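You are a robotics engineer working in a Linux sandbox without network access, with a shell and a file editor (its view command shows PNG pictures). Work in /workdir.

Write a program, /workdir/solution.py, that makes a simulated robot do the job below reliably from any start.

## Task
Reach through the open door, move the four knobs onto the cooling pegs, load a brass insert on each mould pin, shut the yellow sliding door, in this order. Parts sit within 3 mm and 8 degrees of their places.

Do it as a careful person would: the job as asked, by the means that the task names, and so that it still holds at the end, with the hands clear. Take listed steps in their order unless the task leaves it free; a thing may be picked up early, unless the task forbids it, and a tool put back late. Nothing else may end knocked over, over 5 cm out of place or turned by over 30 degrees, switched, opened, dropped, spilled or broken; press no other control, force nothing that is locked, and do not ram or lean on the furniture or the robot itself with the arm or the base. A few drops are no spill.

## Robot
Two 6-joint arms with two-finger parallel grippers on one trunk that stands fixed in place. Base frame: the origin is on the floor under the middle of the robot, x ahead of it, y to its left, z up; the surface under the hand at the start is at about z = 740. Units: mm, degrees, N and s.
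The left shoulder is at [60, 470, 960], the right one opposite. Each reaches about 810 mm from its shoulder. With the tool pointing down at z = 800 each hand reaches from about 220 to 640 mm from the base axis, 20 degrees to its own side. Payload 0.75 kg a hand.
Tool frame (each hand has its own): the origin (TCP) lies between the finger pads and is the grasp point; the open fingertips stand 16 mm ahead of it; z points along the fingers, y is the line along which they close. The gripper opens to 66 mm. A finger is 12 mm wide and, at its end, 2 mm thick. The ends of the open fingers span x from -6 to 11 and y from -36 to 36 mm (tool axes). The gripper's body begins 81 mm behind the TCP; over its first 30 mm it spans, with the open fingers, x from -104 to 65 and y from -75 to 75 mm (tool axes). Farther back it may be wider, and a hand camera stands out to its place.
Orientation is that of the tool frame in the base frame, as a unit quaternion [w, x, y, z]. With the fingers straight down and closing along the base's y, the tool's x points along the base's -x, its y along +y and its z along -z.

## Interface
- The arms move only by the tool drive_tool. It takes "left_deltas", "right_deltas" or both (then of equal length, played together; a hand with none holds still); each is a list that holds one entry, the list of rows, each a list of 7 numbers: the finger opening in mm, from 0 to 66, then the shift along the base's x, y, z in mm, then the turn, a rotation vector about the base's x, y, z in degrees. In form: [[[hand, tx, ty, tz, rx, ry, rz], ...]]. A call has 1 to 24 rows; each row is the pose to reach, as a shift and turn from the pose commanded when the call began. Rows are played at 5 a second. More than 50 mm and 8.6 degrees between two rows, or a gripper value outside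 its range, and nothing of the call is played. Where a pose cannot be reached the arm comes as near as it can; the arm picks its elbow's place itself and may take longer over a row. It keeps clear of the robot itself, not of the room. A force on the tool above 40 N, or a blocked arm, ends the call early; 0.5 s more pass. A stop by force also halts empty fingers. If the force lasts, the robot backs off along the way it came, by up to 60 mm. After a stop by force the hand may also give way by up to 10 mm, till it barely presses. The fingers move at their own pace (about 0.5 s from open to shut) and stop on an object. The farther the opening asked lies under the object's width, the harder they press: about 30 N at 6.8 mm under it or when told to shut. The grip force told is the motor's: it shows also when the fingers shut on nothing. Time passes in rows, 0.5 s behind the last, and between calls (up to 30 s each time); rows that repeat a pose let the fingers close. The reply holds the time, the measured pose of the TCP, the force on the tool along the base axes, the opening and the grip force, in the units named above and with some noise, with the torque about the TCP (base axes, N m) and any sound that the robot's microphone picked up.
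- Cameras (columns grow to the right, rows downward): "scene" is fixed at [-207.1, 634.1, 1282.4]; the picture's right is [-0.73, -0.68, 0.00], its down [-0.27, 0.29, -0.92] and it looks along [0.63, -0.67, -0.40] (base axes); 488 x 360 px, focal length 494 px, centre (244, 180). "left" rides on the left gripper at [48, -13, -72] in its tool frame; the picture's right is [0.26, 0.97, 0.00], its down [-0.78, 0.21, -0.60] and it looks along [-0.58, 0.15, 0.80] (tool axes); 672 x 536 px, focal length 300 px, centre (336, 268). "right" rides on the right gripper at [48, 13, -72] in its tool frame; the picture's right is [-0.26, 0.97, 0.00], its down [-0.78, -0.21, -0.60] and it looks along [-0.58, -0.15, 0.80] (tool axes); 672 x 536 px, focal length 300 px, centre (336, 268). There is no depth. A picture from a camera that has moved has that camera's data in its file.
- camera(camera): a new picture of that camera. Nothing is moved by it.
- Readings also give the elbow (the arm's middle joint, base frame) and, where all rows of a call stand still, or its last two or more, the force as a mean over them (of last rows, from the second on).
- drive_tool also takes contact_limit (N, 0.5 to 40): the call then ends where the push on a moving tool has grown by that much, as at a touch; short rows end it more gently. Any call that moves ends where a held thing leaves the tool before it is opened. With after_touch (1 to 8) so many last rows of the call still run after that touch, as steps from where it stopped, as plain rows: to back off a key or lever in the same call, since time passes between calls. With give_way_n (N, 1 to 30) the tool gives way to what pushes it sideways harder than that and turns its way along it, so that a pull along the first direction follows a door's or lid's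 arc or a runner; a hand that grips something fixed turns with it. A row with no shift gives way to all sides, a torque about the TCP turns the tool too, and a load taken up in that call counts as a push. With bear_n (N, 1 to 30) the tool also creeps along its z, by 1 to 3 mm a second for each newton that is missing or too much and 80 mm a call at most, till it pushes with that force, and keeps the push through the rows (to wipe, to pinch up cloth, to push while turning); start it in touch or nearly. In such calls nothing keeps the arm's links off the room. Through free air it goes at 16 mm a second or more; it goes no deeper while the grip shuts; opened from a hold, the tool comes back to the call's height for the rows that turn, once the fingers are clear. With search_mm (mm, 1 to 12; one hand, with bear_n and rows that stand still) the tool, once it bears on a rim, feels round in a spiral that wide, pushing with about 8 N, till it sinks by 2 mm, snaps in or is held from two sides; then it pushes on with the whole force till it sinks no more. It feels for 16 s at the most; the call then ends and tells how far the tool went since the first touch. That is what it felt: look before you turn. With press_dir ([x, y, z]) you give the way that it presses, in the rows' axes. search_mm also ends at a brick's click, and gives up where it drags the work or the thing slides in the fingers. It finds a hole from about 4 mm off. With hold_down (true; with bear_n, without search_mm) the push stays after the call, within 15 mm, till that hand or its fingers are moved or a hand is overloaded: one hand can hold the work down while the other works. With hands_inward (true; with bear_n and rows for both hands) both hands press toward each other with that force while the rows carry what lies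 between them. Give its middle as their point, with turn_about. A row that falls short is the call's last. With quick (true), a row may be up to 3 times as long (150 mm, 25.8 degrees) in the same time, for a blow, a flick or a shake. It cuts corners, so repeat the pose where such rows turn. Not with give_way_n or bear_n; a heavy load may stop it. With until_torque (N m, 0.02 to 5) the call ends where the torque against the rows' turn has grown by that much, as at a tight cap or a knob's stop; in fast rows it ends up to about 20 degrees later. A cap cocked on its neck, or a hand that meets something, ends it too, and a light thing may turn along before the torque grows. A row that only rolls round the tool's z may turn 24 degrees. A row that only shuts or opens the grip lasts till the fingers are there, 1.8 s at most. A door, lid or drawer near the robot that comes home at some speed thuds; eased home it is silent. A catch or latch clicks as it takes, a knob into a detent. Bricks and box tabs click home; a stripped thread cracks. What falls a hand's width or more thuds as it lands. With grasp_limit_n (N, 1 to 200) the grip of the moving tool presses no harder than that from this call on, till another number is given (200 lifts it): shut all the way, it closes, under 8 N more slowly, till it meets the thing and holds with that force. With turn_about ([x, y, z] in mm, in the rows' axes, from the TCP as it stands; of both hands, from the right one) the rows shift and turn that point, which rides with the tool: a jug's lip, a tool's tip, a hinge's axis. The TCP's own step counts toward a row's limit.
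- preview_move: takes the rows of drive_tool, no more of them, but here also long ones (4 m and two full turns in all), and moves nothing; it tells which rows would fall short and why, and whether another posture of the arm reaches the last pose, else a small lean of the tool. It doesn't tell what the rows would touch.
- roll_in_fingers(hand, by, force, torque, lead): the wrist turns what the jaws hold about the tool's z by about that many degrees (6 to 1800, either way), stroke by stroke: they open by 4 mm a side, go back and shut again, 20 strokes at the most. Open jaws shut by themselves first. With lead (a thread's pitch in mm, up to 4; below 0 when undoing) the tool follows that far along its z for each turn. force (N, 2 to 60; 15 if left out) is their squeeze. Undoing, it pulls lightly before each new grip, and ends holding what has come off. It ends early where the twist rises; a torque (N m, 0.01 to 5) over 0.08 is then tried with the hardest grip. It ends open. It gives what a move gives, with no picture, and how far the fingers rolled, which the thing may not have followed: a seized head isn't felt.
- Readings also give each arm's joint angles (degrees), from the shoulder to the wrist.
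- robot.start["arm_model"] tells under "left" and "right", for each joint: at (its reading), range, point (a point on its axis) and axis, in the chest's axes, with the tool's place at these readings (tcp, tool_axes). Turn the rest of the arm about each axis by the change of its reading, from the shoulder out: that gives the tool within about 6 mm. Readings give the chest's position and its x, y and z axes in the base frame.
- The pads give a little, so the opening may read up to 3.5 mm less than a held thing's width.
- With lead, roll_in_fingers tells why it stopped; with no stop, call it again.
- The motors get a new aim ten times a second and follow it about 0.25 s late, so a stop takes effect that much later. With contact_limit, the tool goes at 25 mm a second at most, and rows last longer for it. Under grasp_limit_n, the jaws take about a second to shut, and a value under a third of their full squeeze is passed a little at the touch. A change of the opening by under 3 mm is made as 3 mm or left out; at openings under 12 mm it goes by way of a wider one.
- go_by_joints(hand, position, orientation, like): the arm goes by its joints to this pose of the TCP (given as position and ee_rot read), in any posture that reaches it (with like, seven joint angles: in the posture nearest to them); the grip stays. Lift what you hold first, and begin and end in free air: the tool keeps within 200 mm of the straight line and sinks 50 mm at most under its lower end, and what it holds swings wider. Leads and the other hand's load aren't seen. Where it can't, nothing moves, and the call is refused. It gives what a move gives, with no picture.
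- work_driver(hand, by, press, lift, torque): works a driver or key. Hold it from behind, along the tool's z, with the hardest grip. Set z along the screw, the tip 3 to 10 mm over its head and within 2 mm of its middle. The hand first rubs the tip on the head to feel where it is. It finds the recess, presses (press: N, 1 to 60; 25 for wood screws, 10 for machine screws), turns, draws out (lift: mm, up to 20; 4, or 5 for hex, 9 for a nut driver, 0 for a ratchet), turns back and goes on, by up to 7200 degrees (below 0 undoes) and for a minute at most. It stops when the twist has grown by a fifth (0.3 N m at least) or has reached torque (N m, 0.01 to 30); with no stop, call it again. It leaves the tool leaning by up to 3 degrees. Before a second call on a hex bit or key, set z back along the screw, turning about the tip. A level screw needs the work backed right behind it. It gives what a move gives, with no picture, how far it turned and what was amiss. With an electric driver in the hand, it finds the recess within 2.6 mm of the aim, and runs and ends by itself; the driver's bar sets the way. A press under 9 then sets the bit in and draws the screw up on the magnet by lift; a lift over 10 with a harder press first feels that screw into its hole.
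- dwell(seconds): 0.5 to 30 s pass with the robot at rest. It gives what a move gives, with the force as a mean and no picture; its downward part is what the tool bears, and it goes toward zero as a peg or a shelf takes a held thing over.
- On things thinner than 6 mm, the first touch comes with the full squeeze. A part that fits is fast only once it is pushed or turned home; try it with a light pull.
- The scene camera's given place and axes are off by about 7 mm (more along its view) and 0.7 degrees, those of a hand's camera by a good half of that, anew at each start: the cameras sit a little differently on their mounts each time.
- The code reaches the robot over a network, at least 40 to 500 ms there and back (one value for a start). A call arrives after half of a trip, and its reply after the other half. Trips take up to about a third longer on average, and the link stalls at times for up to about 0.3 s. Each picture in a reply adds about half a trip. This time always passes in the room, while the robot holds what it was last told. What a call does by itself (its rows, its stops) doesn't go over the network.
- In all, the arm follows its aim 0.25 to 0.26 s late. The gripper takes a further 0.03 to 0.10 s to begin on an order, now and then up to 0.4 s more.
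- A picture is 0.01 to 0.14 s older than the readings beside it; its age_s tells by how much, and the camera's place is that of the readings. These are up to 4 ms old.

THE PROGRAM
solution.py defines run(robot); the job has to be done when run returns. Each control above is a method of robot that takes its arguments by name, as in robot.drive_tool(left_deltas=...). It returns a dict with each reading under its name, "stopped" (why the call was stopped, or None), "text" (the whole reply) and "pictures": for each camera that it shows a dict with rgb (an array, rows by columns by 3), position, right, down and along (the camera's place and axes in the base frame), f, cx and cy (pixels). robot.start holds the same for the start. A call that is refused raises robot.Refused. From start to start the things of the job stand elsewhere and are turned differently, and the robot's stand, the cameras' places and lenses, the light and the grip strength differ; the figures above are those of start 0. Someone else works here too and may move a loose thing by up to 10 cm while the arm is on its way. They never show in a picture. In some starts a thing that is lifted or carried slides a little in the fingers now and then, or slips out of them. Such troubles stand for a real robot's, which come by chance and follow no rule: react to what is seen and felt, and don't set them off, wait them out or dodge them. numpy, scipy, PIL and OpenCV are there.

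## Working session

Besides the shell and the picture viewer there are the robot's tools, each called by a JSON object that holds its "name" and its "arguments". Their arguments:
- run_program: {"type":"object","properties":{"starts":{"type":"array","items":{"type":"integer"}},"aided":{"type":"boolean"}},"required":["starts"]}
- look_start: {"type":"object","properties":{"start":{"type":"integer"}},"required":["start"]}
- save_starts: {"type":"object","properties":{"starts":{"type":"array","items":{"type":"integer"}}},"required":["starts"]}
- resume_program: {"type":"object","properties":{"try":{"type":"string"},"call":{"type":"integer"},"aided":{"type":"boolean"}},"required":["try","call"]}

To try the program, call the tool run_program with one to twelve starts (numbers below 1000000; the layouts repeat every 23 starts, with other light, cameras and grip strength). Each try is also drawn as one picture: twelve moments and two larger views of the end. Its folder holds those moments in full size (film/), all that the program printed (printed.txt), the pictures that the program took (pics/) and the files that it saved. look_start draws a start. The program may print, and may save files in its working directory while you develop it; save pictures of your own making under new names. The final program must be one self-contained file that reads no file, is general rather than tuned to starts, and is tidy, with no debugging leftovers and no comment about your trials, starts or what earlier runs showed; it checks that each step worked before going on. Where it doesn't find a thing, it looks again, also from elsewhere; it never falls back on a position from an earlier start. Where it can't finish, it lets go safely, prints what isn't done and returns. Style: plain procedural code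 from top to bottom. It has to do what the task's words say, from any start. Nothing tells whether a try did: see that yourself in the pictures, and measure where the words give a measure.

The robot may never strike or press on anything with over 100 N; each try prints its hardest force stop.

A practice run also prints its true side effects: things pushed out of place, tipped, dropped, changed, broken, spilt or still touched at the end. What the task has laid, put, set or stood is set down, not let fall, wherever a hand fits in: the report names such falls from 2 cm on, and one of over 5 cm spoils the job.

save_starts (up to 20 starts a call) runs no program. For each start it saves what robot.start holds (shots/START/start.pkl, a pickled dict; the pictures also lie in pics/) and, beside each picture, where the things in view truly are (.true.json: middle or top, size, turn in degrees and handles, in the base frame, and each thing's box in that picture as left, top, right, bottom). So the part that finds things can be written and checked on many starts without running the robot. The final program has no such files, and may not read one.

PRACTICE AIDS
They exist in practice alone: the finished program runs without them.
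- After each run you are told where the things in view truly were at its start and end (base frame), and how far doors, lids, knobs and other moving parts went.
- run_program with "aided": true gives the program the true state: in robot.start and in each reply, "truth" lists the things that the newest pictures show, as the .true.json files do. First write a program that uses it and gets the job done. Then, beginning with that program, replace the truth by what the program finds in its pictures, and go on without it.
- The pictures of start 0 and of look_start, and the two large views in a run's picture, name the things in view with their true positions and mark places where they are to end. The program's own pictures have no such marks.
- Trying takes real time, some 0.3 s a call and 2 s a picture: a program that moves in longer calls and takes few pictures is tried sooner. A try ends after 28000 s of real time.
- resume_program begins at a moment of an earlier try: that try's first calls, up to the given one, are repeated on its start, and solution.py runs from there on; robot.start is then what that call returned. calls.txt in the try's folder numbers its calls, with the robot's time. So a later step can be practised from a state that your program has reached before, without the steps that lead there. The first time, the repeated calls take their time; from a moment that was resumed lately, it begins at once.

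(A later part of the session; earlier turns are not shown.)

View /workdir/pics/last.png

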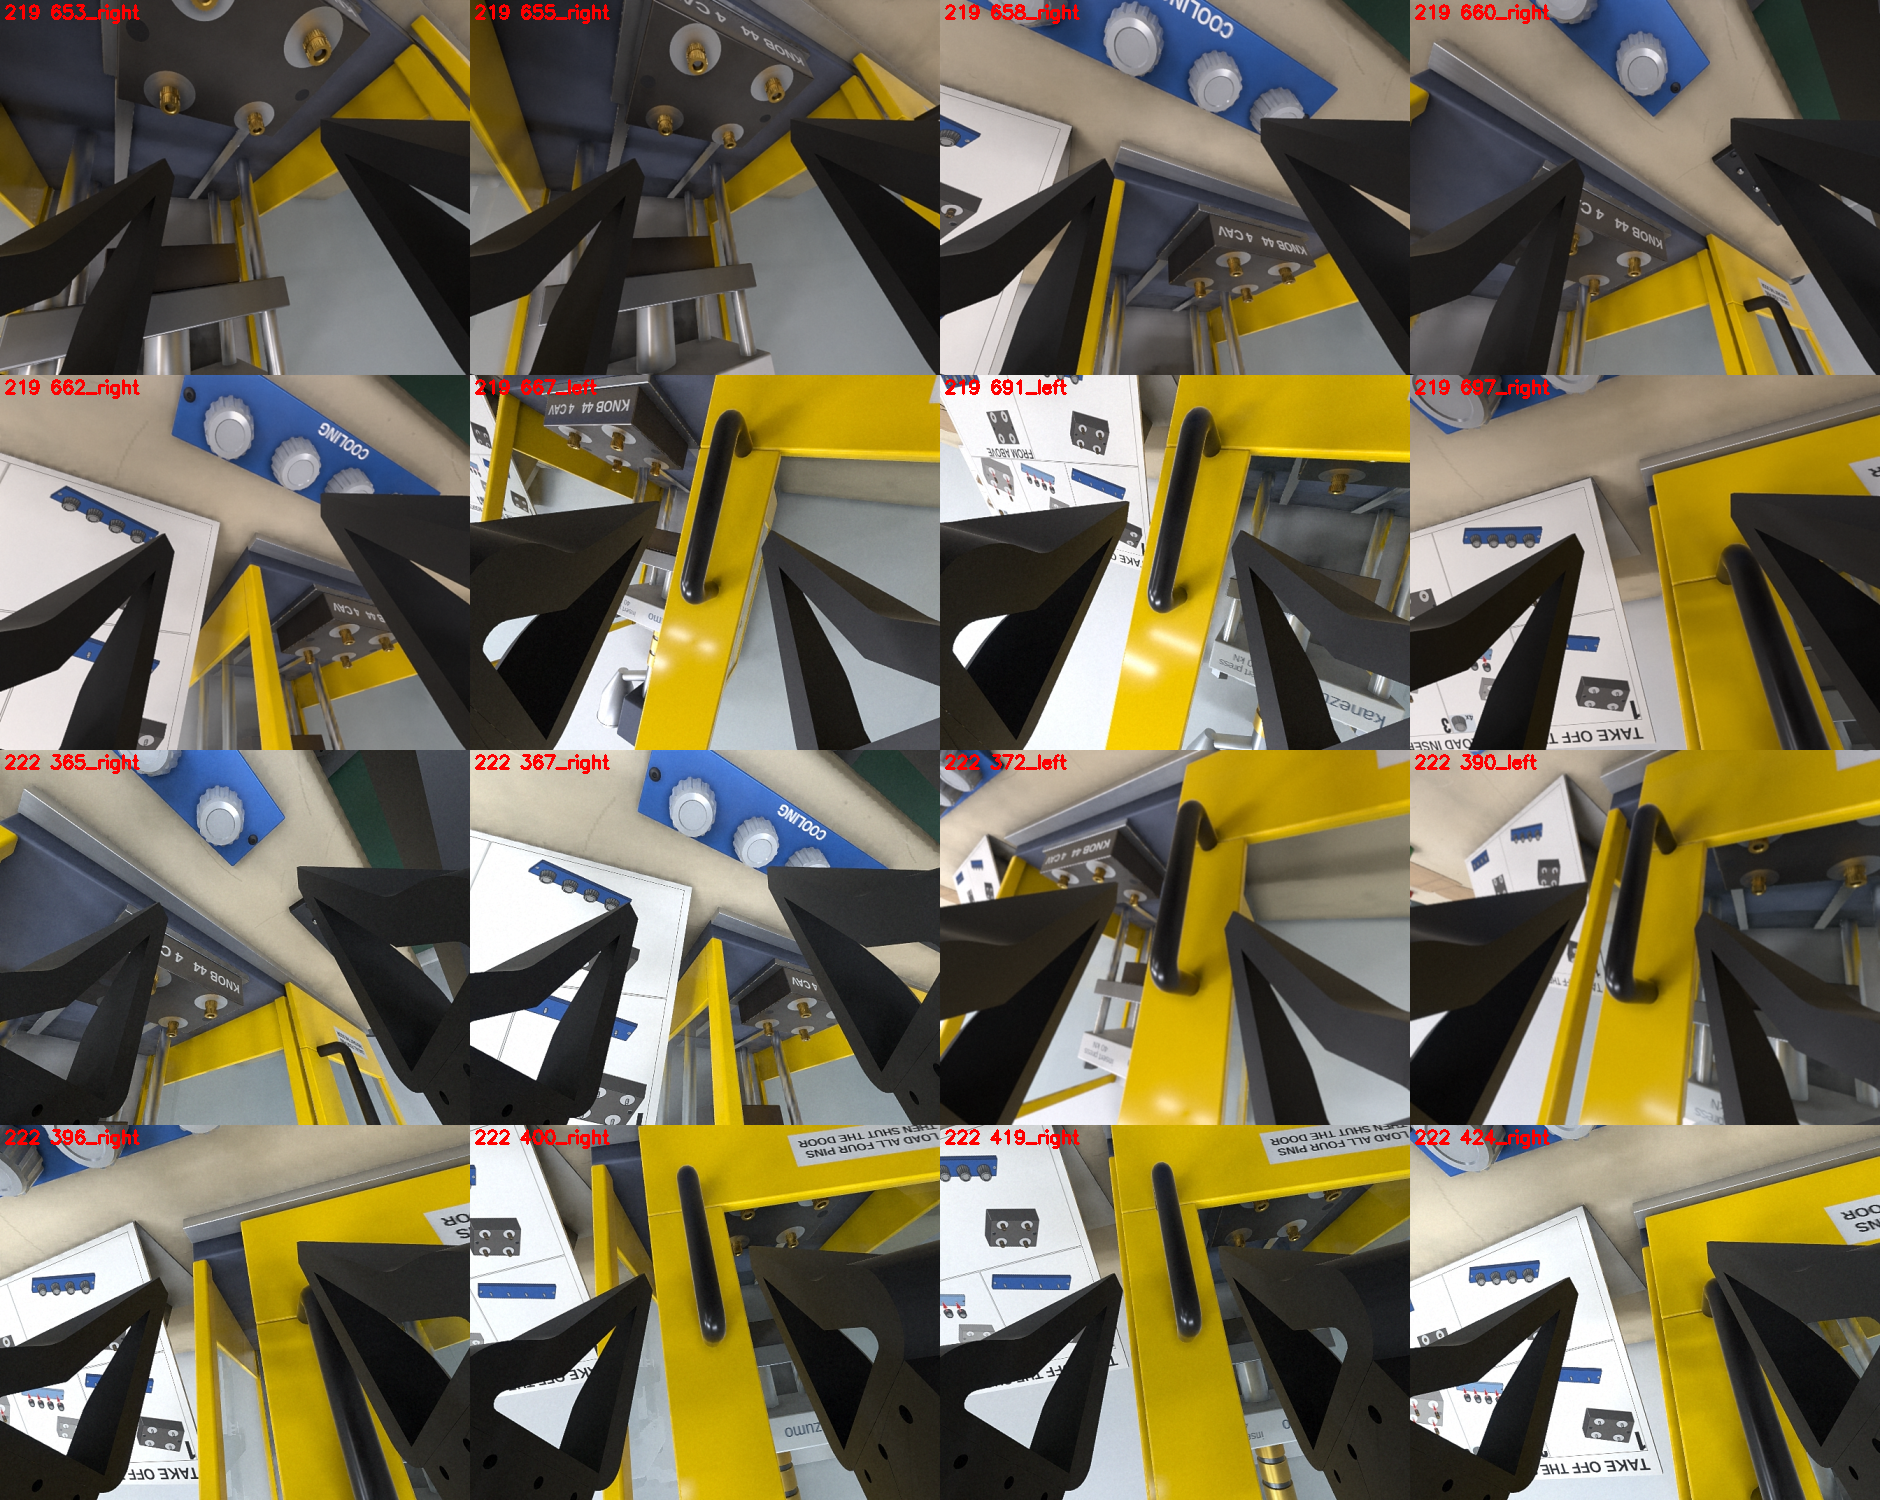

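```bash
cd /workdir; cat > dev/picsheet.py <<'E'
import sys,glob,cv2,numpy as np
d=glob.glob(f'/workdir/runs/{int(sys.argv[1]):03d}_start{sys.argv[2]}')[0]; ims=[]
for n in sys.argv[3:]:
    p=glob.glob(f'{d}/pics/{int(n):03d}_*.png')[0]
    im=cv2.resize(cv2.imread(p),(470,375),interpolation=cv2.INTER_AREA); cv2.putText(im,p.split('/')[-1][:-4],(4,18),0,.6,(0,0,255),2); ims.append(im)
while len(ims)%4: ims.append(np.zeros_like(ims[0]))
cv2.imwrite('/workdir/pics/last.png',np.vstack([np.hstack(ims[k:k+4]) for k in range(0,len(ims),4)]))
E
python3 dev/picsheet.py 38 219 224 227 230 232 235 282 321 357 359 361 363 372 566 569 577 581
```

```text
(no output)
```

View /workdir/pics/last.png

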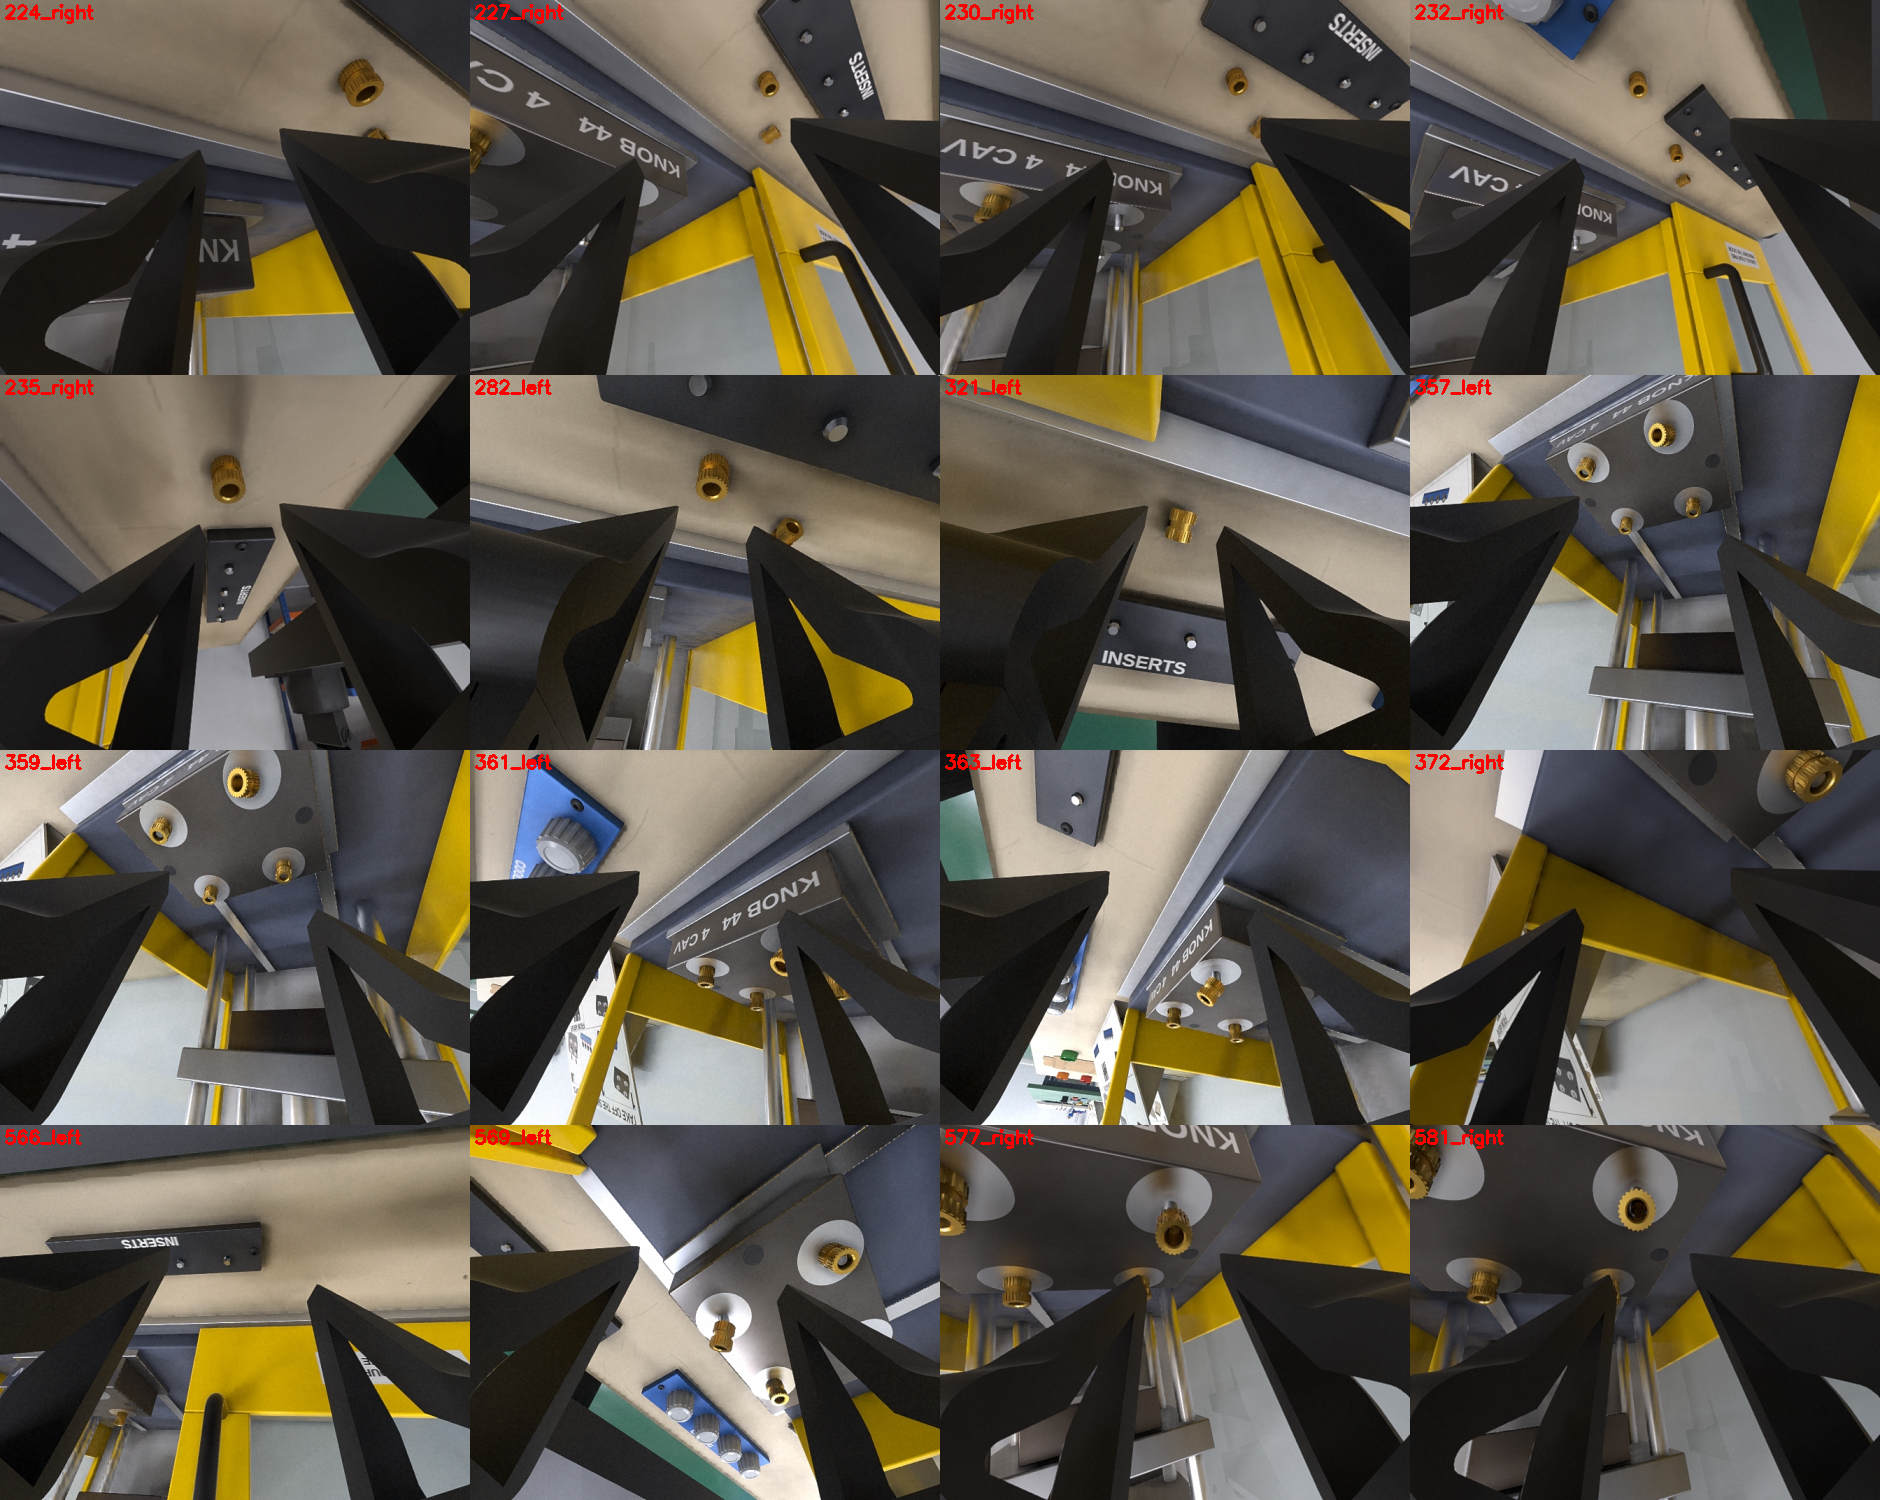

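```bash
cd /workdir; python3 - <<'E'
import glob,cv2,numpy as np
d='/workdir/runs/038_start219'; ims=[]
for n in (327,331,336,338,350,353):
    p=glob.glob(f'{d}/pics/{n:03d}_*.png')[0]
    im=cv2.imread(p)[20:330,170:530]; im=cv2.resize(im,None,fx=1.7,fy=1.7,interpolation=cv2.INTER_CUBIC); cv2.putText(im,p.split('/')[-1][:-4],(4,18),0,.6,(0,0,255),2); ims.append(im)
cv2.imwrite('/workdir/pics/last.png',np.vstack([np.hstack(ims[:3]),np.hstack(ims[3:])]))
E
cat src/p2.py
```

```text
# ---------------------------------------------------------------------------------------------
# Finding the knobs and inserts
# ---------------------------------------------------------------------------------------------
def grid(xs, ys):
    return np.stack(np.meshgrid(xs, ys), axis=-1).reshape(-1, 2)


def resting_height(kind, axis):
    """How far above the floor the middle of a part lies."""
    return max(r * np.hypot(axis[0], axis[1]) - h * axis[2] for r, h in kind.rings)


def postures(kind, odd=False):
    """The axes with which a part can rest: standing, lying, on its head and, if odd ones are asked
    for, on its chamfer or propped against something."""
    (foot, low), (top, high) = kind.rings[:2]
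    turns = about(2, np.arange(0, 360, 15))
    on_side = turns @ unit(np.array([high - low, 0.0, top - foot]))
    axes = [UP, *on_side[:12]] if kind.reversible else [UP, *on_side, -UP]
    return axes + [axis for tilt in kind.odd_tilts if odd for axis in turns @ about(1, tilt) @ UP]


def likeness(view, kind):
    """For each pixel from 0 to 1, how much its surroundings have the colour of such a part."""
    red, green, blue = np.log(view.rgb + 10).transpose(2, 0, 1)
    if kind is INSERT:
        alike = (green - blue > 0.33) & (green - blue < 1.4) & (red - green > 0.04)
    else:
        alike = (np.abs(red - blue) < 0.25) & (green > np.log(45))
    return cv2.blur(alike.astype(np.float32), (7, 7))


def coloured_like(view, kind, centres):
    """At which of these places the picture has the colour of such a part."""
    beside = np.outer([-0.55, 0, 0.55], kind.radius * view.camera.axes[:, 0])[:, None]
    return sample(view.likeness[kind.name], project(view.camera, centres + beside)).mean(0) > 0.15


def grain_of(view):
    """For each pixel, the way in which the brightness changes round it: the cosine and sine of
    twice its angle, times how clearly it does."""
    down, right = np.gradient(np.log(view.rgb @ BRIGHT + 10).astype(np.float32))
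    right, down = np.array([right, down]) * np.minimum(1, 0.04 / (np.hypot(right, down) + 1e-6))
    sums = cv2.GaussianBlur(np.dstack([right ** 2 - down ** 2, 2 * right * down, right ** 2 + down ** 2]), (0, 0), 2)
    return sums[..., :2] / (sums[..., 2:] + 1e-4)


def part_outlines(camera, kind, centre, axis):
    """A part's outline and, where it shows, an insert's bore or the brass in a knob's underside,
    each as colour, points and normals."""
    corners = np.concatenate([circle(centre + h * axis, axis, r) for r, h in kind.rings])
    outlines = [(kind.colour, *round_outline(camera, corners, 60))]
    facing = unit(camera.position - centre) @ axis
    if kind is INSERT and abs(facing) > 0.25:
        bore = circle(centre + np.sign(facing) * BORE_END * axis, axis, BORE_RADIUS)
        outlines.append((-REDDISH, *round_outline(camera, bore, 24)))
    if kind is KNOB and facing < -0.25:
        outlines.append((BRASS, *round_outline(camera, circle(centre - kind.half * axis, axis, INSERT.radius), 24)))
    return outlines


def well_placed(view, points):
    """Which points the camera sees from near enough and from well above."""
    sight = points - view.camera.position
    distance = np.linalg.norm(sight, axis=-1)
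    return (distance < 480) & (sight @ view.camera.axes[:, 2] > 35) & (-sight[..., 2] > 0.4 * distance)


def resting_on(world, kind, spots, axis):
    """The middles of parts that rest on these spots with this axis."""
    return np.column_stack([spots[:, :2], floor_under(world, spots) + resting_height(kind, axis)])


def grain_scores(view, centres, axis, rings):
    """How well the picture's grain runs along the flutes of a knob at each of these places, taken
    on the near side of these rings."""
    side = unit(np.cross(axis, centres - view.camera.position))
    turn = np.linspace(-0.9, 0.9, 5)[:, None, None]
    radial = np.sin(turn) * side + np.cos(turn) * np.cross(axis, side)
    points = centres + np.array([h * axis + r * radial for r, h in rings])
    pixels = project(view.camera, points)
    x, y = np.moveaxis(unit(project(view.camera, points + axis - 0.13 * radial) - pixels), -1, 0)
    grain = sample(view.grain, pixels)
    return np.mean((grain[..., 0] * (y * y - x * x) - grain[..., 1] * 2 * x * y) * in_picture(view, points), (0, 1))


def rough_scores(view, kind, centres, axis):
    """How well the picture shows a part with this axis at each of these places."""
    camera = view.camera
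    scores = np.full(len(centres), -1.0)
    near = coloured_like(view, kind, centres) | ~in_picture(view, centres)
    if near.any():
        sight = centres[near] - camera.position
        first = unit(np.cross(sight, camera.axes[:, 0]))
        turn = np.linspace(0, 2 * np.pi, 20, endpoint=False)[:, None, None]
        outward = np.cos(turn) * first + np.sin(turn) * unit(np.cross(sight, first))
        radial = unit(outward - (outward @ axis)[..., None] * axis)
        rims = np.array([h * axis + r * radial for r, h in kind.rings])
        farthest = np.argmax(np.sum(rims * outward, axis=-1), axis=0)
        points = centres[near] + np.take_along_axis(rims, farthest[None, ..., None], 0)[0]
        normals = unit(project(camera, points + outward) - project(camera, points))
        match, shown = outline_match(view, points, normals, kind.colour, 2.5)
        scores[near] = np.sum(match * shown, axis=0) / np.maximum(shown.sum(0), 14)
        if kind is KNOB:
            brass = project(camera, centres[near] + circle(-kind.half * axis, axis, 6.2, 6)[:, None])
            scores[near] += (grain_scores(view, centres[near], axis, FLUTED[::2])
                             + sample(view.likeness[INSERT.name], brass).mean(0) * (unit(sight) @ axis > 0.25))
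    return scores


def fluting(view, centre, axis):
    """Up to 1, how well the brightness round the wall of a knob repeats from flute to flute while
    the end that shows is free of them."""
    radial = circle(np.zeros(3), axis, 1.0, 8 * FLUTES)
    wall = centre + np.array([h * axis + r * radial for r, h in FLUTED])
    facing = np.sum((radial + 0.13 * axis) * unit(view.camera.position - wall[2]), axis=1)
    shade = np.log(sample(view.rgb, project(view.camera, wall)) @ BRIGHT + 10).mean(0)
    ripple = np.clip(shade - np.mean([np.roll(shade, k) for k in range(-4, 4)], axis=0), -0.15, 0.15)
    ripple *= np.clip(facing / 0.3, 0, 1) * in_picture(view, wall).all(0)
    end = np.clip(2.5 * unit(view.camera.position - centre) @ axis, -1, 1)
    stray = grain_scores(view, centre[None], axis, [(r, np.sign(end) * KNOB.half) for r in (10, 13)])[0]
    return ripple @ np.roll(ripple, 8) / (ripple @ ripple + 0.01) - abs(end) * max(stray, 0)


def fit_part(view, obstacles, kind, centre, axis, spread, reaches):
    """Fit a part to a view, from a guess with the covariance of its shift and turn. The score
    tells how well it fits and shown how much of it is in sight, both from 0 to 1."""
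    camera = view.camera
    per_mm = view.f / np.linalg.norm(centre - camera.position)
    estimate, cov = np.zeros(6), spread
    for reach in reaches:
        turn = rotation(estimate[3:])
        outlines = part_outlines(camera, kind, centre + estimate[:3], turn @ axis)
        points, normals = (np.concatenate([o[k] for o in outlines]) for k in (1, 2))
        reach = max(2.0, reach * per_mm)
        edges, found = (np.concatenate(column) for column in zip(
            *(find_edges(view, project(camera, p), n, colour, reach) for colour, p, n in outlines)))
        shown = in_picture(view, points) & in_sight(view.camera.position, obstacles, points)
        offsets = (points - centre - estimate[:3]) @ turn
        bore = found & shown & (np.arange(len(points)) >= 60)

        def misses(x):
            # A bore's edge may show anywhere on its chamfer, so its size is left free within that.
            pixels = project(camera, centre + x[:3] + offsets @ rotation(x[3:]).T)
            off = np.sum((pixels - edges) * normals, axis=1)
            if bore.sum() > 16:
                off[bore] -= np.clip(off[bore].mean(), -0.7 * per_mm, 0.3 * per_mm)
            return off[found & shown] / 2.0

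        estimate, cov = fit_step(misses, estimate, np.zeros(6), spread, reach / 4)
    match = np.concatenate([outline_match(view, p, n, colour, 2.0)[0] for colour, p, n in outlines])
    close = np.zeros(len(points))
    close[found & shown] = np.exp(-(2.0 * misses(estimate) / (0.7 + 0.4 * per_mm)) ** 2)
    merit = np.where(match > 0, match * (0.3 + 0.7 * close), match) * shown
    centre, axis = centre + estimate[:3], rotation(estimate[3:]) @ axis
    inside = centre + 0.55 * (points[:60] - centre)[shown[:60]]
    alike = sample(view.likeness[kind.name], project(camera, inside)).sum() / max(len(inside), 1)
    score = merit[:60].sum() / max(shown[:60].sum(), 30)
    score += merit[60:].sum() / 48 + (fluting(view, centre, axis) if kind is KNOB else 0.0)
    return SimpleNamespace(kind=kind, centre=centre, axis=axis, cov=cov, shown=shown[:60].mean(),
                           score=score * min(1.0, alike / 0.4), distance=view.f / per_mm, doubt=0,
                           trusted=False)


def resting_spread(axis):
    """The covariance of a guess at a part that rests on a level surface or leans on something."""
    if 0.25 < abs(axis[2]) < 0.98:
        return np.diag(np.square([3.0, 3.0, 1.5, 7.0, 7.0, 7.0]))
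    return np.diag(np.square([3.0, 3.0, 0.3, 0.5, 0.5, 0.5 if abs(axis[2]) > 0.9 else 12.0]))


def best_fit(world, view, obstacles, kind, near, axes):
    """The place where a point appears, and the posture among these, that fit the view best."""
    steps = np.linspace(-1, 1, 9) * (3 + kind.radius / 3)
    sight, floor = near - view.camera.position, floor_under(world, near)
    guesses = []
    for axis in axes:
        farther = np.clip(floor + resting_height(kind, axis) - near[2], -10, 10) / sight[2]
        centres = resting_on(world, kind, (near + farther * sight)[:2] + grid(steps, steps), axis)
        scores = rough_scores(view, kind, centres, axis)
        guesses.append((scores.max() + (abs(axis[2]) > 0.98) * 9, centres[np.argmax(scores)], axis))
    guesses = sorted(guesses, key=lambda guess: -guess[0])[:3 + len(axes) // 20]
    fits = [fit_part(view, obstacles, kind, centre, axis, resting_spread(axis), (2.5, 1.5, 1.0))
            for _, centre, axis in guesses]
    for fit in fits:
        # A part that leans toward the camera looks much like one that stands, the more if it is half hidden.
        fit.score -= (0.25 < fit.axis[2] < 0.98) * (1.2 - fit.shown)
    return max(fits, key=lambda fit: fit.score * min(1.0, fit.shown + 0.25) + 0.1 * fit.axis[2])


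def convincing(fit):
    """Whether a fit is good enough to believe in; the more of it is hidden, the better it has to be."""
    return fit.shown > 0.45 and fit.score > fit.kind.sure + 1.5 * max(0.8 - fit.shown, 0)


def overlapping(view, fit, part):
    """Whether two parts would take up the same room. For two of a kind, the view tells little about
    their distance along the line of sight."""
    offset, sight = fit.centre - part.centre, unit(fit.centre - view.camera.position)
    offset -= (fit.kind is part.kind) * np.clip(offset @ sight, -15, 15) * sight
    return np.linalg.norm(offset) < 0.85 * (fit.kind.radius + part.kind.radius)


def parts_of(world, kind):
    return [part for part in world.parts if part.kind is kind]


def forget(world, part):
    """A part is no longer where it was; it has to be searched for, beginning there."""
    world.parts = [other for other in world.parts if other is not part]
    world.lost_at, world.searched = part.centre, False


def in_the_way(world, view, without=(), keep_free=False):
    """The obstacles that may hide something from a view, with what its own hand holds."""
    held = view.arm.held
    extra = [part_cone(held, 1.5)] if held and not among(held, without) else []
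    return solids(world, without, extra, keep_free)


def check_part(world, view, part):
    """Measure a known part anew if the view shows it well; doubt it if it isn't there, or if it
    turns out to be another one that is known."""
    distance = np.linalg.norm(part.centre - view.camera.position)
    points = part_outlines(view.camera, part.kind, part.centre, part.axis)[0][1]
    if not well_placed(view, part.centre) or in_picture(view, points).mean() < 0.5:
        return
    obstacles = in_the_way(world, view, (part, "pins"))
    shown = np.mean(in_picture(view, points) & in_sight(view.camera.position, obstacles, points))
    if shown < (0.5 if distance < 150 else 0.7):
        return
    fit = best_fit(world, view, obstacles, part.kind, part.centre, [part.axis])
    if fit.score < part.kind.sure or not standing(part):
        other = best_fit(world, view, obstacles, part.kind, part.centre,
                         postures(part.kind, part.kind.name in world.lost))
        fit = other if convincing(other) and other.score > fit.score else fit
    if any(other is not part and np.linalg.norm(other.centre - fit.centre) < part.kind.radius
           for other in parts_of(world, part.kind)):
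        part.doubt += 1
    elif fit.score > part.kind.likely:
        moved = np.linalg.norm(fit.centre - part.centre) > 5 and fit.score > part.kind.sure
        if moved or distance < max(150, 1.2 * part.distance):
            vars(part).update(vars(fit), view=view)
        part.doubt = 0
    elif shown > 0.75:
        part.doubt += 1


def find_parts(world, view, kind, spots, axes):
    """Add the parts of a kind that the view shows on these spots and that aren't known yet."""
    spots = placed(world.state, "machine", np.pad(spots, ((0, 0), (0, 1))))[:, :2]
    centres = np.column_stack([spots, floor_under(world, spots) + kind.half])
    hopeful = well_placed(view, centres) & in_picture(view, centres) & coloured_like(view, kind, centres)
    obstacles, centres = in_the_way(world, view, ("pins",)), centres[hopeful]
    centres = centres[distance_to(obstacles, centres + UP * kind.radius) > 0.6 * kind.radius]
    centres = np.array([resting_on(world, kind, centres, axis) for axis in axes])
    scores = np.array([rough_scores(view, kind, row, axis) for row, axis in zip(centres, axes)])
    best = (scores > 0.4) & (scores == scores.max(0))
    centres, scores = centres[best], scores[best]
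    scores *= in_sight(view.camera.position, obstacles, centres + UP * kind.half)
    for _ in range(14):
        if not scores.any():
            break
        guess = centres[np.argmax(scores)]
        fit = best_fit(world, view, in_the_way(world, view, ("pins",)), kind, guess, axes)
        rivals = [part for part in world.parts if overlapping(view, fit, part)]
        if convincing(fit) and all(part.kind.radius < kind.radius for part in rivals):
            fit.view = view
            world.parts.append(fit)
            for part in rivals:
                forget(world, part)
        scores[np.linalg.norm(centres - guess, axis=1) < kind.radius * (1.7 if fit.score > kind.sure else 0.8)] = 0


def measure_held(world, view):
    """Measure how the held part sits between the fingers. It may have slid, most likely down, but
    hardly toward the camera, although glare makes it look so."""
    arm, part = view.arm, view.arm.held
    position, axes = view.camera.tool
    centre, axis = position + axes @ arm.grip[0], axes @ arm.grip[1]
    whole = SimpleNamespace(**{**vars(view), "free": np.ones_like(view.free)})
    obstacles = in_the_way(world, view, (part, "pins"))
    frame = np.column_stack([unit(np.cross(axes[:, 1], UP)), axes[:, 1], UP])

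    def unlikeliness(centres, tilted):
        return (np.linalg.norm((centres - centre) @ frame / [30, 10, 150], axis=-1)
                + np.abs((centres - centre) @ unit(centre - view.camera.position)) / 60
                + angle_between(tilted, axis) / 150)

    def fit_from(centre, axis, spread):
        spread = block_diag(frame, frame) * spread
        return fit_part(whole, obstacles, part.kind, centre, axis, spread @ spread.T, (1.5, 1.0, 0.7))

    centres = centre + grid(np.arange(-9, 9.1, 1.0), np.arange(-18, 9.1, 0.75)) @ frame[:, ::2].T
    guesses = []
    for tilted in rotation(np.outer(range(-45, 46, 9), axes[:, 1])) @ axis:
        scores = rough_scores(whole, part.kind, centres, tilted) - unlikeliness(centres, tilted)
        guesses.append((scores.max(), centres[np.argmax(scores)], tilted))
    fits = [fit_from(centre, axis, (0.6, 0.7, 1.0, 1.0, 2.0, 1.0))]
    fits += [fit_from(*guess[1:], (1.0, 0.7, 2.0, 1.0, 4.0, 1.0))
             for guess in sorted(guesses, key=lambda guess: -guess[0])[:3]]
    fit = max(fits, key=lambda fit: fit.score - unlikeliness(fit.centre, fit.axis))
    sight, at_first = np.array([fit.centre, position + axes @ arm.gripped_at]) - view.camera.position
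    fit.centre = fit.centre + unit(sight) * max(np.linalg.norm(at_first) - 3 - np.linalg.norm(sight), 0)
    vars(part).update(vars(fit), view=view)
    arm.grip = (fit.centre - position) @ axes, fit.axis @ axes


def locate(world, view):
    """Fit the equipment to a view, allowing for greater errors of the arm if need be. True if it
    fits; a view that doesn't changes nothing."""
    state, cov = world.state, world.cov
    for doubt in (0.0, 1.0):
        joints = np.arange(view.arm.index, view.arm.index + 6)
        world.cov[joints, joints] += doubt * np.square([0.3, 0.4, 0.4, 1.0, 1.0, 1.0])
        view.support = measure_place(world, view)
        fitting, shown = np.sum(list(view.support.values()), axis=0)
        if fitting >= 0.45 * shown:
            return True
        world.state, world.cov = state, cov
    return False


def study(world, view):
    """Take from a view all that it tells about the equipment and the parts."""
    origin, axes = frame_pose(world.state, "machine")
    if not locate(world, view):
        raise Setback("the picture does not match the machine")
    for part in world.parts:
        part.centre = placed(world.state, "machine", (part.centre - origin) @ axes)
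    view.likeness, view.grain = {kind.name: likeness(view, kind) for kind in (KNOB, INSERT)}, grain_of(view)
    if view.arm.held:
        measure_held(world, view)
    for part in sorted(world.parts, key=lambda p: np.linalg.norm(p.centre - view.camera.position)):
        if not among(part, [arm.held for arm in world.arms]):
            check_part(world, view, part)
    for part in world.parts:
        if part.doubt >= 2:
            forget(world, part)
    if len(parts_of(world, KNOB)) < 4:
        spots = np.vstack([grid(range(-60, 61, 3), range(-81, 82, 3)), np.array(PINS["cooling"])[:, :2]])
        find_parts(world, view, KNOB, spots, [UP])
    if len(parts_of(world, KNOB)) < 4 and KNOB.name in world.lost:
        find_parts(world, view, KNOB, grid(range(-276, 200, 5), range(-500, 600, 5)), postures(KNOB, True))
    find_parts(world, view, INSERT, grid(range(-276, 200, 3), range(-500, 600, 3)),
               postures(INSERT, len(parts_of(world, INSERT)) < 4 and INSERT.name in world.lost))
```

View /workdir/pics/last.png

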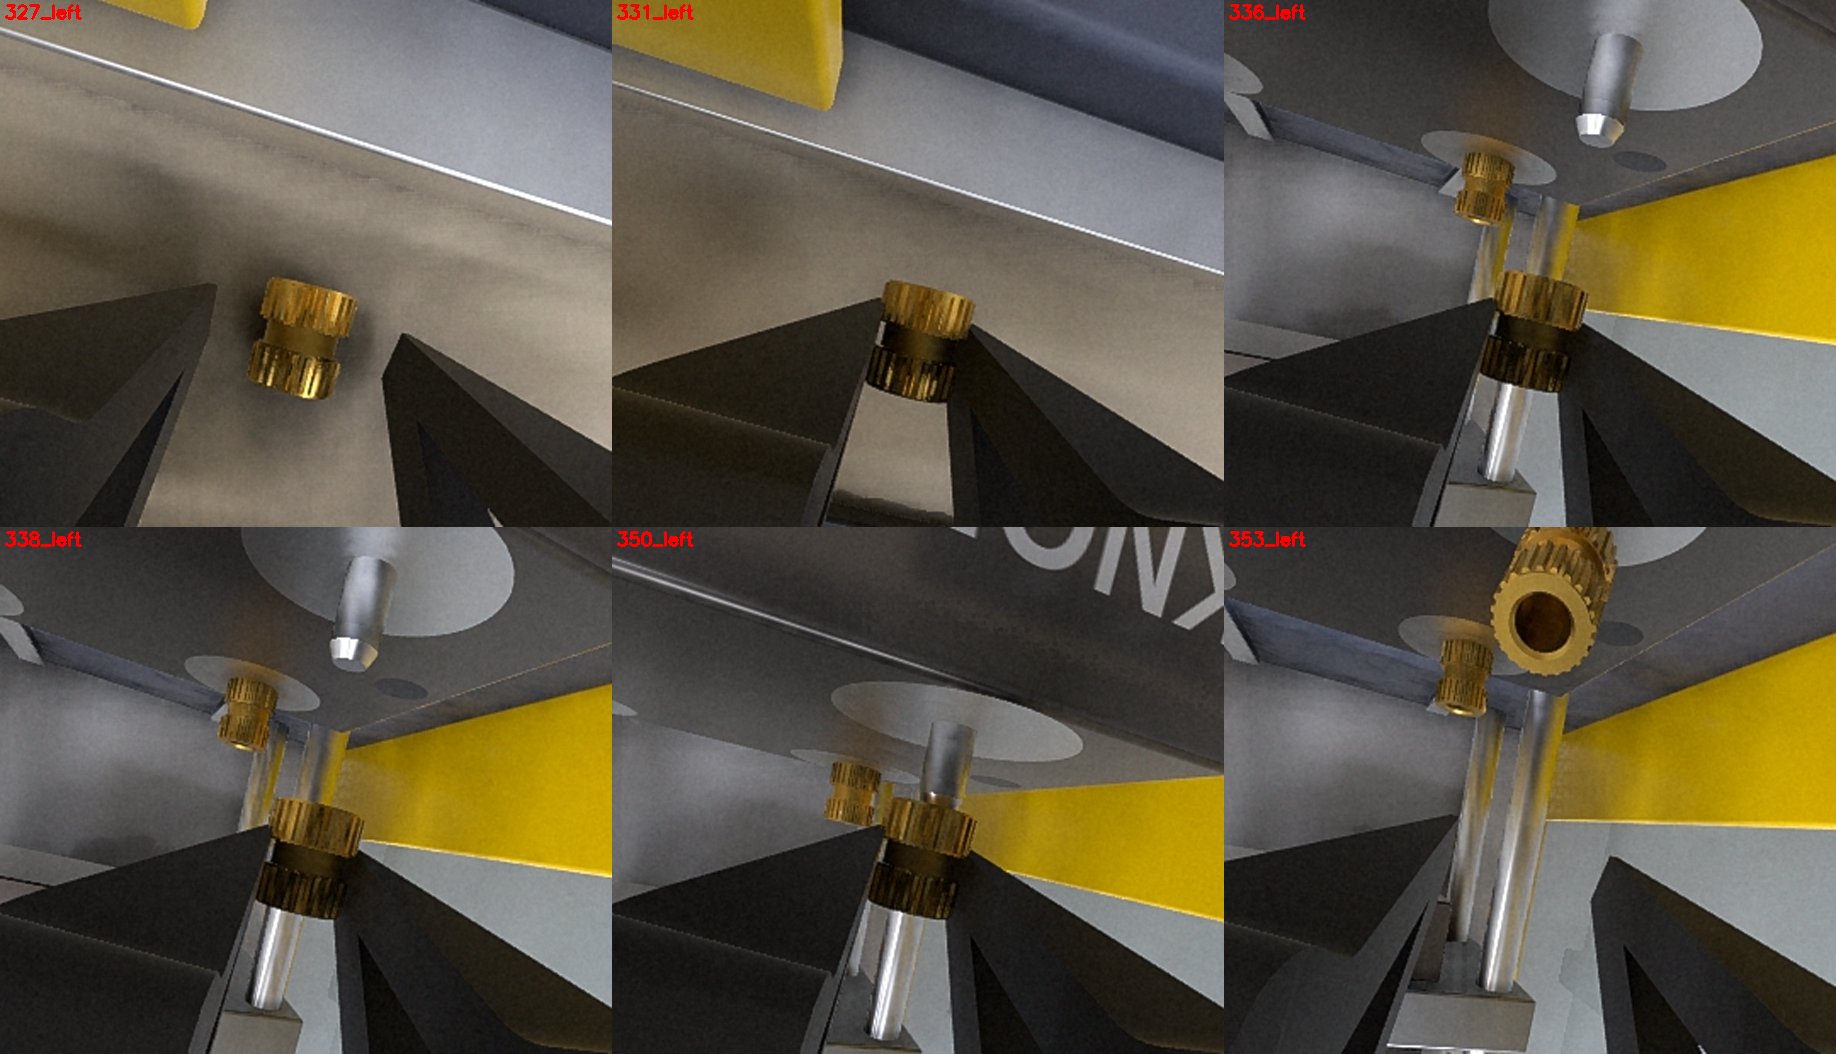

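```bash
cd /workdir; cat build.sh; ./build.sh; tail -5 solution.py; cat dev/lv.py; sed -n 305,505p src/p1.py
```

```text
#!/bin/bash
# build.sh [RUN CALL [door]]
cd /workdir
R=None
if [ -n "$1" ]; then R="('$(ls -d /workdir/runs/$1*| tail -1)/dbg.pkl', $2${3:+, 1})"; fi
(cat src/p[0-9].py; echo; echo "RESUME = $R"; echo "DROPS = (${DROPS:-0,0,0})"; cat dev/dbg.py) > solution.py
python3 -c "import solution"
        _run(Counting(robot))
    except Exception: print(traceback.format_exc())
    print('real', round(time.time() - DBG['t0']), 'cpu', round(time.process_time()))
    open('log.txt', 'w').write('\n'.join(OUT) + '\n')
    DBG.pop('reply', 0); pickle.dump(DBG, open('dbg.pkl', 'wb'))
# logged views as live objects
from off import *
from sv import load
def live(D,i,w=None):
    v=D['views'][i]
    if w is None: w=new_world(SimpleNamespace(start=D['start']))
    w.state=v['state'].copy(); w.cov=v['cov'].copy(); arm=w.arms[v['arm']=='right']; arm.q=v['q']; arm.gap=v['gap']
    raw=cv2.imdecode(v['jpg'],1)
    view=SimpleNamespace(arm=arm,q=v['q'],gap=v['gap'],f=v['f'],centre=v['centre'],rgb=cv2.GaussianBlur(raw.astype(np.float32),(0,0),0.7))
    w.parts=[]
    for a in w.arms: a.held=None
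    for k,c,ax,h in v['parts']:
        p=SimpleNamespace(kind=KNOB if k=='knob' else INSERT,centre=c.copy(),axis=ax.copy(),doubt=0,distance=np.inf,view=None); w.parts.append(p)
        if h and v['grip'] is not None: arm.held=p; arm.grip=v['grip']; arm.gripped_at=v['grip'][0]
    set_camera(w,view); view.likeness={kind.name: likeness(view, kind) for kind in (KNOB, INSERT)}; view.grain=grain_of(view)
    return w,view,v
def truths(w,v,name):
    th=v['truth'] or []; door=[t for t in th if 'door' in t['name']]
    return [(np.array(t['centre'],float),t) for t in th if name in t['name']]
def in_machine(world, points):
    """Points of the base frame in the machine's."""
    origin, axes = frame_pose(world.state, "machine")
    return (points - origin) @ axes


def door_gap(world):
    return DOOR_TRAVEL + world.state[frame_slice("door")][1]


def true_joints(world, arm):
    return arm.q + world.state[arm.index:arm.index + 6]


def tool_pose(world, arm):
    return forward(arm, true_joints(world, arm))


def camera_at(state, view):
    """The camera of a view, with the errors of this state taken out."""
    errors = state[view.arm.index:view.arm.index + 12]
    position, axes = forward(view.arm, view.q + errors[:6])
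    return SimpleNamespace(position=position + axes @ (view.arm.mount[0] + errors[6:9]),
                           axes=axes @ rotation(errors[9:]) @ view.arm.mount[1],
                           f=view.f, centre=view.centre, tool=(position, axes))


def slopes(function, x):
    """A function's values at x, and their derivatives."""
    now = function(x)
    return now, np.array([(function(x + 0.01 * d) - now) / 0.01 for d in np.eye(len(x))]).T


def fit_step(misses, estimate, prior, prior_cov, scale):
    """One robust Gauss-Newton step. misses(x) gives errors in units of their spread; those over
    scale count less and less. Returns the new estimate and its covariance."""
    now, slope = slopes(misses, estimate)
    stiffness = np.linalg.inv(prior_cov)
    step = np.zeros(len(estimate))
    for _ in range(6):
        weighted = slope.T / (1 + ((now + slope @ step) / scale) ** 2) ** 2
        cov = np.linalg.inv(weighted @ slope + stiffness)
        step = cov @ (stiffness @ (prior - estimate) - weighted @ now)
    return estimate + step, cov


# ---------------------------------------------------------------------------------------------
# Distances to the equipment and the parts
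# ---------------------------------------------------------------------------------------------
def pin_places(world, frame):
    return placed(world.state, frame, PINS[frame])


def among(thing, things):
    return any(thing is other for other in things)


def part_cone(part, grown=0.0):
    kind = part.kind
    return part.centre, part.axis, kind.half + grown, kind.radius + grown, kind.rings[1][0] + grown


def solids(world, without=(), extra=(), keep_free=True):
    """All that stands about, except the named boxes and the given parts: boxes (axes, middle along
    them, half size) and cones (middle, axis, half height, radius at the foot and at the top)."""
    poses = {frame: frame_pose(world.state, frame) for frame in FRAMES}
    boxes = [(poses[frame], low, high) for name, (frame, low, high, _) in BOXES.items()
             if name not in without] + [((np.zeros(3), np.eye(3)), *DECK)]
    if keep_free:
        boxes += [((np.zeros(3), np.eye(3)), DECK[0], np.add(DECK[1], DECK_MARGIN))]
        boxes += [(poses["machine"], np.add(low, (world.leaflet_back, 0, 0)), high)
                  for low, high in LEAFLET_ROOM]
    boxes = [(axes, origin @ axes + np.add(high, low) / 2, np.subtract(high, low) / 2)
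             for (origin, axes), low, high in boxes]
    cones = [(arm.shoulder - 100 * UP, UP, 120, 70, 70) for arm in world.arms] + list(extra)
    cones += [(foot + UP * height / 2, UP, height / 2, PIN_RADIUS, PIN_RADIUS)
              for frame, height in PIN_HEIGHT.items() if "pins" not in without
              for foot in pin_places(world, frame)]
    if "handle" not in without:
        cones += [(placed(world.state, "door", HANDLE), UP, HANDLE_HALF, HANDLE_RADIUS, HANDLE_RADIUS)]
    cones += [part_cone(part) for part in world.parts
              if not among(part, [*without, *(arm.held for arm in world.arms)])]
    return [[np.array(column, np.float32) for column in zip(*rows)] for rows in (boxes, cones)]


def cone_distances(cones, points):
    """Signed distances of points (coordinate, cone, point) from their cones."""
    centres, directions, heights, feet, tops = (column.T[..., None] for column in cones)
    along = ((points - centres) * directions).sum(0)
    radius = feet + (tops - feet) * np.clip(0.5 + along / (2 * heights), 0, 1)
    side = np.sqrt(np.maximum(np.square(points - centres).sum(0) - along ** 2, 0)) - radius
    end = np.abs(along) - heights
    return np.hypot(np.maximum(side, 0), np.maximum(end, 0)) + np.minimum(np.maximum(side, end), 0)


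def distance_to(obstacles, points):
    """Signed distance from each point to the nearest obstacle."""
    (axes, middles, halves), cones = obstacles
    flat = points.reshape(-1, 3).astype(np.float32).T
    out = np.abs(axes.transpose(2, 0, 1) @ flat - middles.T[..., None]) - halves.T[..., None]
    boxes = np.sqrt(np.square(np.maximum(out, 0)).sum(0)) + np.minimum(out.max(0), 0)
    return np.minimum(boxes.min(0), cone_distances(cones, flat[:, None]).min(0)).reshape(points.shape[:-1])


def in_sight(eye, obstacles, points):
    """Which points no obstacle hides from an eye."""
    (axes, middles, halves), cones = obstacles
    length = np.linalg.norm(eye - points, axis=1)
    toward = unit(eye - points)
    faces = np.multiply.outer([-1, 1], halves - 0.7) + middles
    crossings = (faces[:, :, None] - points @ axes) / (toward @ axes + 1e-9)
    enter, leave = crossings.min(0).max(-1), crossings.max(0).min(-1)
    seen = ~np.any(np.maximum(enter, 2.5) < np.minimum(leave, length), axis=0)
    nearest = np.einsum("cnk,nk->cn", cones[0][:, None] - points, toward)
    for share in (-1.0, -0.5, 0.0, 0.5, 1.0):
        gone = np.clip(nearest + share * cones[2][:, None], 2.5, length)
        seen &= cone_distances(cones, points.T[:, None] + gone * toward.T[:, None]).min(0) > -0.7
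    return seen


def floor_under(world, points):
    """Height of the surface that a part at each of these points would rest on."""
    points = np.asarray(points, float)
    height = np.full(points.shape[:-1], TABLE_Z)
    for name in ("sill", "bed", "runners", "slide", "mould", "cooling", "rack"):
        frame, low, high, _ = BOXES[name]
        origin, axes = frame_pose(world.state, frame)
        local = (points[..., :2] - origin[:2]) @ axes[:2, :2]
        over = np.all((local >= low[:2]) & (local <= high[:2]), axis=-1)
        height = np.where(over, np.maximum(height, high[2]), height)
    return np.where(points[..., 0] < DECK[1][0], DECK[1][2], height)


# ---------------------------------------------------------------------------------------------
# Pictures: outlines and the edges found along them
# ---------------------------------------------------------------------------------------------
def new_view(arm, picture):
    axes = picture_axes(picture) @ arm.mount[1].T
    q = joints_near(arm, arm.q, np.array(picture["position"]) - axes @ arm.mount[0], axes)
    rgb = np.asarray(picture["rgb"], np.float32)[..., :3]
    return SimpleNamespace(arm=arm, q=q, gap=arm.gap, f=float(picture["f"]),
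                           centre=np.array([picture["cx"], picture["cy"]], float),
                           rgb=cv2.GaussianBlur(rgb, (0, 0), 0.7))


def project(camera, points):
    local = (points - camera.position) @ camera.axes
    return camera.centre + camera.f * local[..., :2] / np.maximum(local[..., 2:], 1.0)


def rays_through(camera, pixels):
    flat = (pixels - camera.centre) / camera.f
    return unit(np.concatenate([flat, np.ones(flat.shape[:-1] + (1,))], axis=-1) @ camera.axes.T)


def sample(image, pixels, mode=cv2.INTER_LINEAR):
    """The image's values at pixels of any shape."""
    flat = np.clip(pixels.reshape(-1, 2) - 0.5, -9, 9999).astype(np.float32)
    values = cv2.remap(image, np.resize(flat, (len(flat) // 500 + 1, 500, 2)), None, mode,
                       borderMode=cv2.BORDER_REPLICATE)
    return values.reshape(-1, *image.shape[2:])[:len(flat)].reshape(pixels.shape[:-1] + image.shape[2:])


def finger_points(camera, gap, side, points):
    position, axes = camera.tool
    return position + ((points + [0, gap / 2, 0]) * [1, side, 1]) @ axes.T


def set_camera(world, view, rim=3):
    """Give the view its camera as now believed, and mark what the fingers leave free."""
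    view.camera = camera_at(world.state, view)
    free = np.ones(view.rgb.shape[:2], np.uint8)
    for side, piece in product((-1, 1), FINGER_PIECES):
        corners = project(view.camera, finger_points(view.camera, view.gap, side, piece))
        cv2.fillConvexPoly(free, cv2.convexHull(np.round(corners).astype(np.int32)), 0)
    free[[0, -1]] = free[:, [0, -1]] = 0
    view.free = cv2.erode(free, np.ones((2 * rim + 1, 2 * rim + 1), np.uint8))


def in_picture(view, points):
    ahead = (points - view.camera.position) @ view.camera.axes[:, 2] > 20
    return ahead & (sample(view.free, project(view.camera, points), cv2.INTER_NEAREST) > 0)


def circle(centre, axis, radius, count=40):
    turn = np.linspace(0, 2 * np.pi, count, endpoint=False)
    return centre + radius * np.column_stack([np.cos(turn), np.sin(turn)]) @ across(axis)


def round_outline(camera, corners, count):
    """Points along the outline of a convex body, and the outward normals in the picture."""
    pixels = project(camera, corners)
    hull = cv2.convexHull(pixels.astype(np.float32), returnPoints=False)[:, 0]
    hull = np.append(hull, hull[0])
    run = np.append(0, np.cumsum(np.linalg.norm(np.diff(pixels[hull], axis=0), axis=1)))
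    stops = np.linspace(0, run[-1], count, endpoint=False)
    points = np.column_stack([np.interp(stops, run, corners[hull, k]) for k in range(3)])
    pixels = project(camera, points)
    normals = unit(np.roll(pixels, 1, 0) - np.roll(pixels, -1, 0))[:, ::-1] * [1, -1]
    return points, normals * np.sign(np.sum((pixels - pixels.mean(0)) * normals))
```

{"name": "run_program", "arguments": {"starts": [219], "aided": true}}

```text
start 219: the program ran to its end; ended at 688 s after 352 calls; force stops 0; side effects: none; picture: runs/039_start219/film.png
truly, at the start (base frame, mm): fluted knob middle [433.0, 33.0, 849.0], turned -90.0 degrees; brass insert middle [350.0, 40.0, 749.0], turned -42.0 degrees; fluted knob middle [433.0, -54.0, 849.0], turned -90.0 degrees; brass insert middle [352.0, 160.0, 747.0], turned 90.0 degrees; fluted knob middle [493.0, 13.0, 849.0], turned -86.0 degrees; brass insert middle [287.0, -34.0, 749.0], turned -139.0 degrees; fluted knob middle [517.0, -54.0, 849.0], turned -90.0 degrees; brass insert middle [322.0, 100.0, 749.0], turned -77.0 degrees; yellow sliding door middle [394.0, 373.0, 1003.0], slid to 395.0 (shut 0.0, open 395.0)
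truly, at the end (base frame, mm): fluted knob middle [282.0, -95.0, 766.0], turned -107.0 degrees; brass insert middle [433.0, -54.0, 844.0], turned -64.0 degrees; fluted knob middle [282.0, -165.0, 766.0], turned -151.0 degrees; fluted knob middle [282.0, -305.0, 766.0], turned 180.0 degrees; brass insert middle [517.0, -54.0, 844.0], turned 150.0 degrees; fluted knob middle [282.0, -235.0, 766.0], turned 163.0 degrees; yellow sliding door middle [394.0, -22.0, 1003.0], slid to -0.0 (shut 0.0, open 395.0); leaflet middle [488.0, -478.0, 873.0], turned -88.0 degrees
truly, parts that move: yellow sliding door slides from 0 (shut) to 395 (open) mm: 395 at the start, -0 to 395 on the way, -0 at the end
[161] Setback: the insert does not show where it was.
[352] Done.
[352] real 263 cpu 54
```

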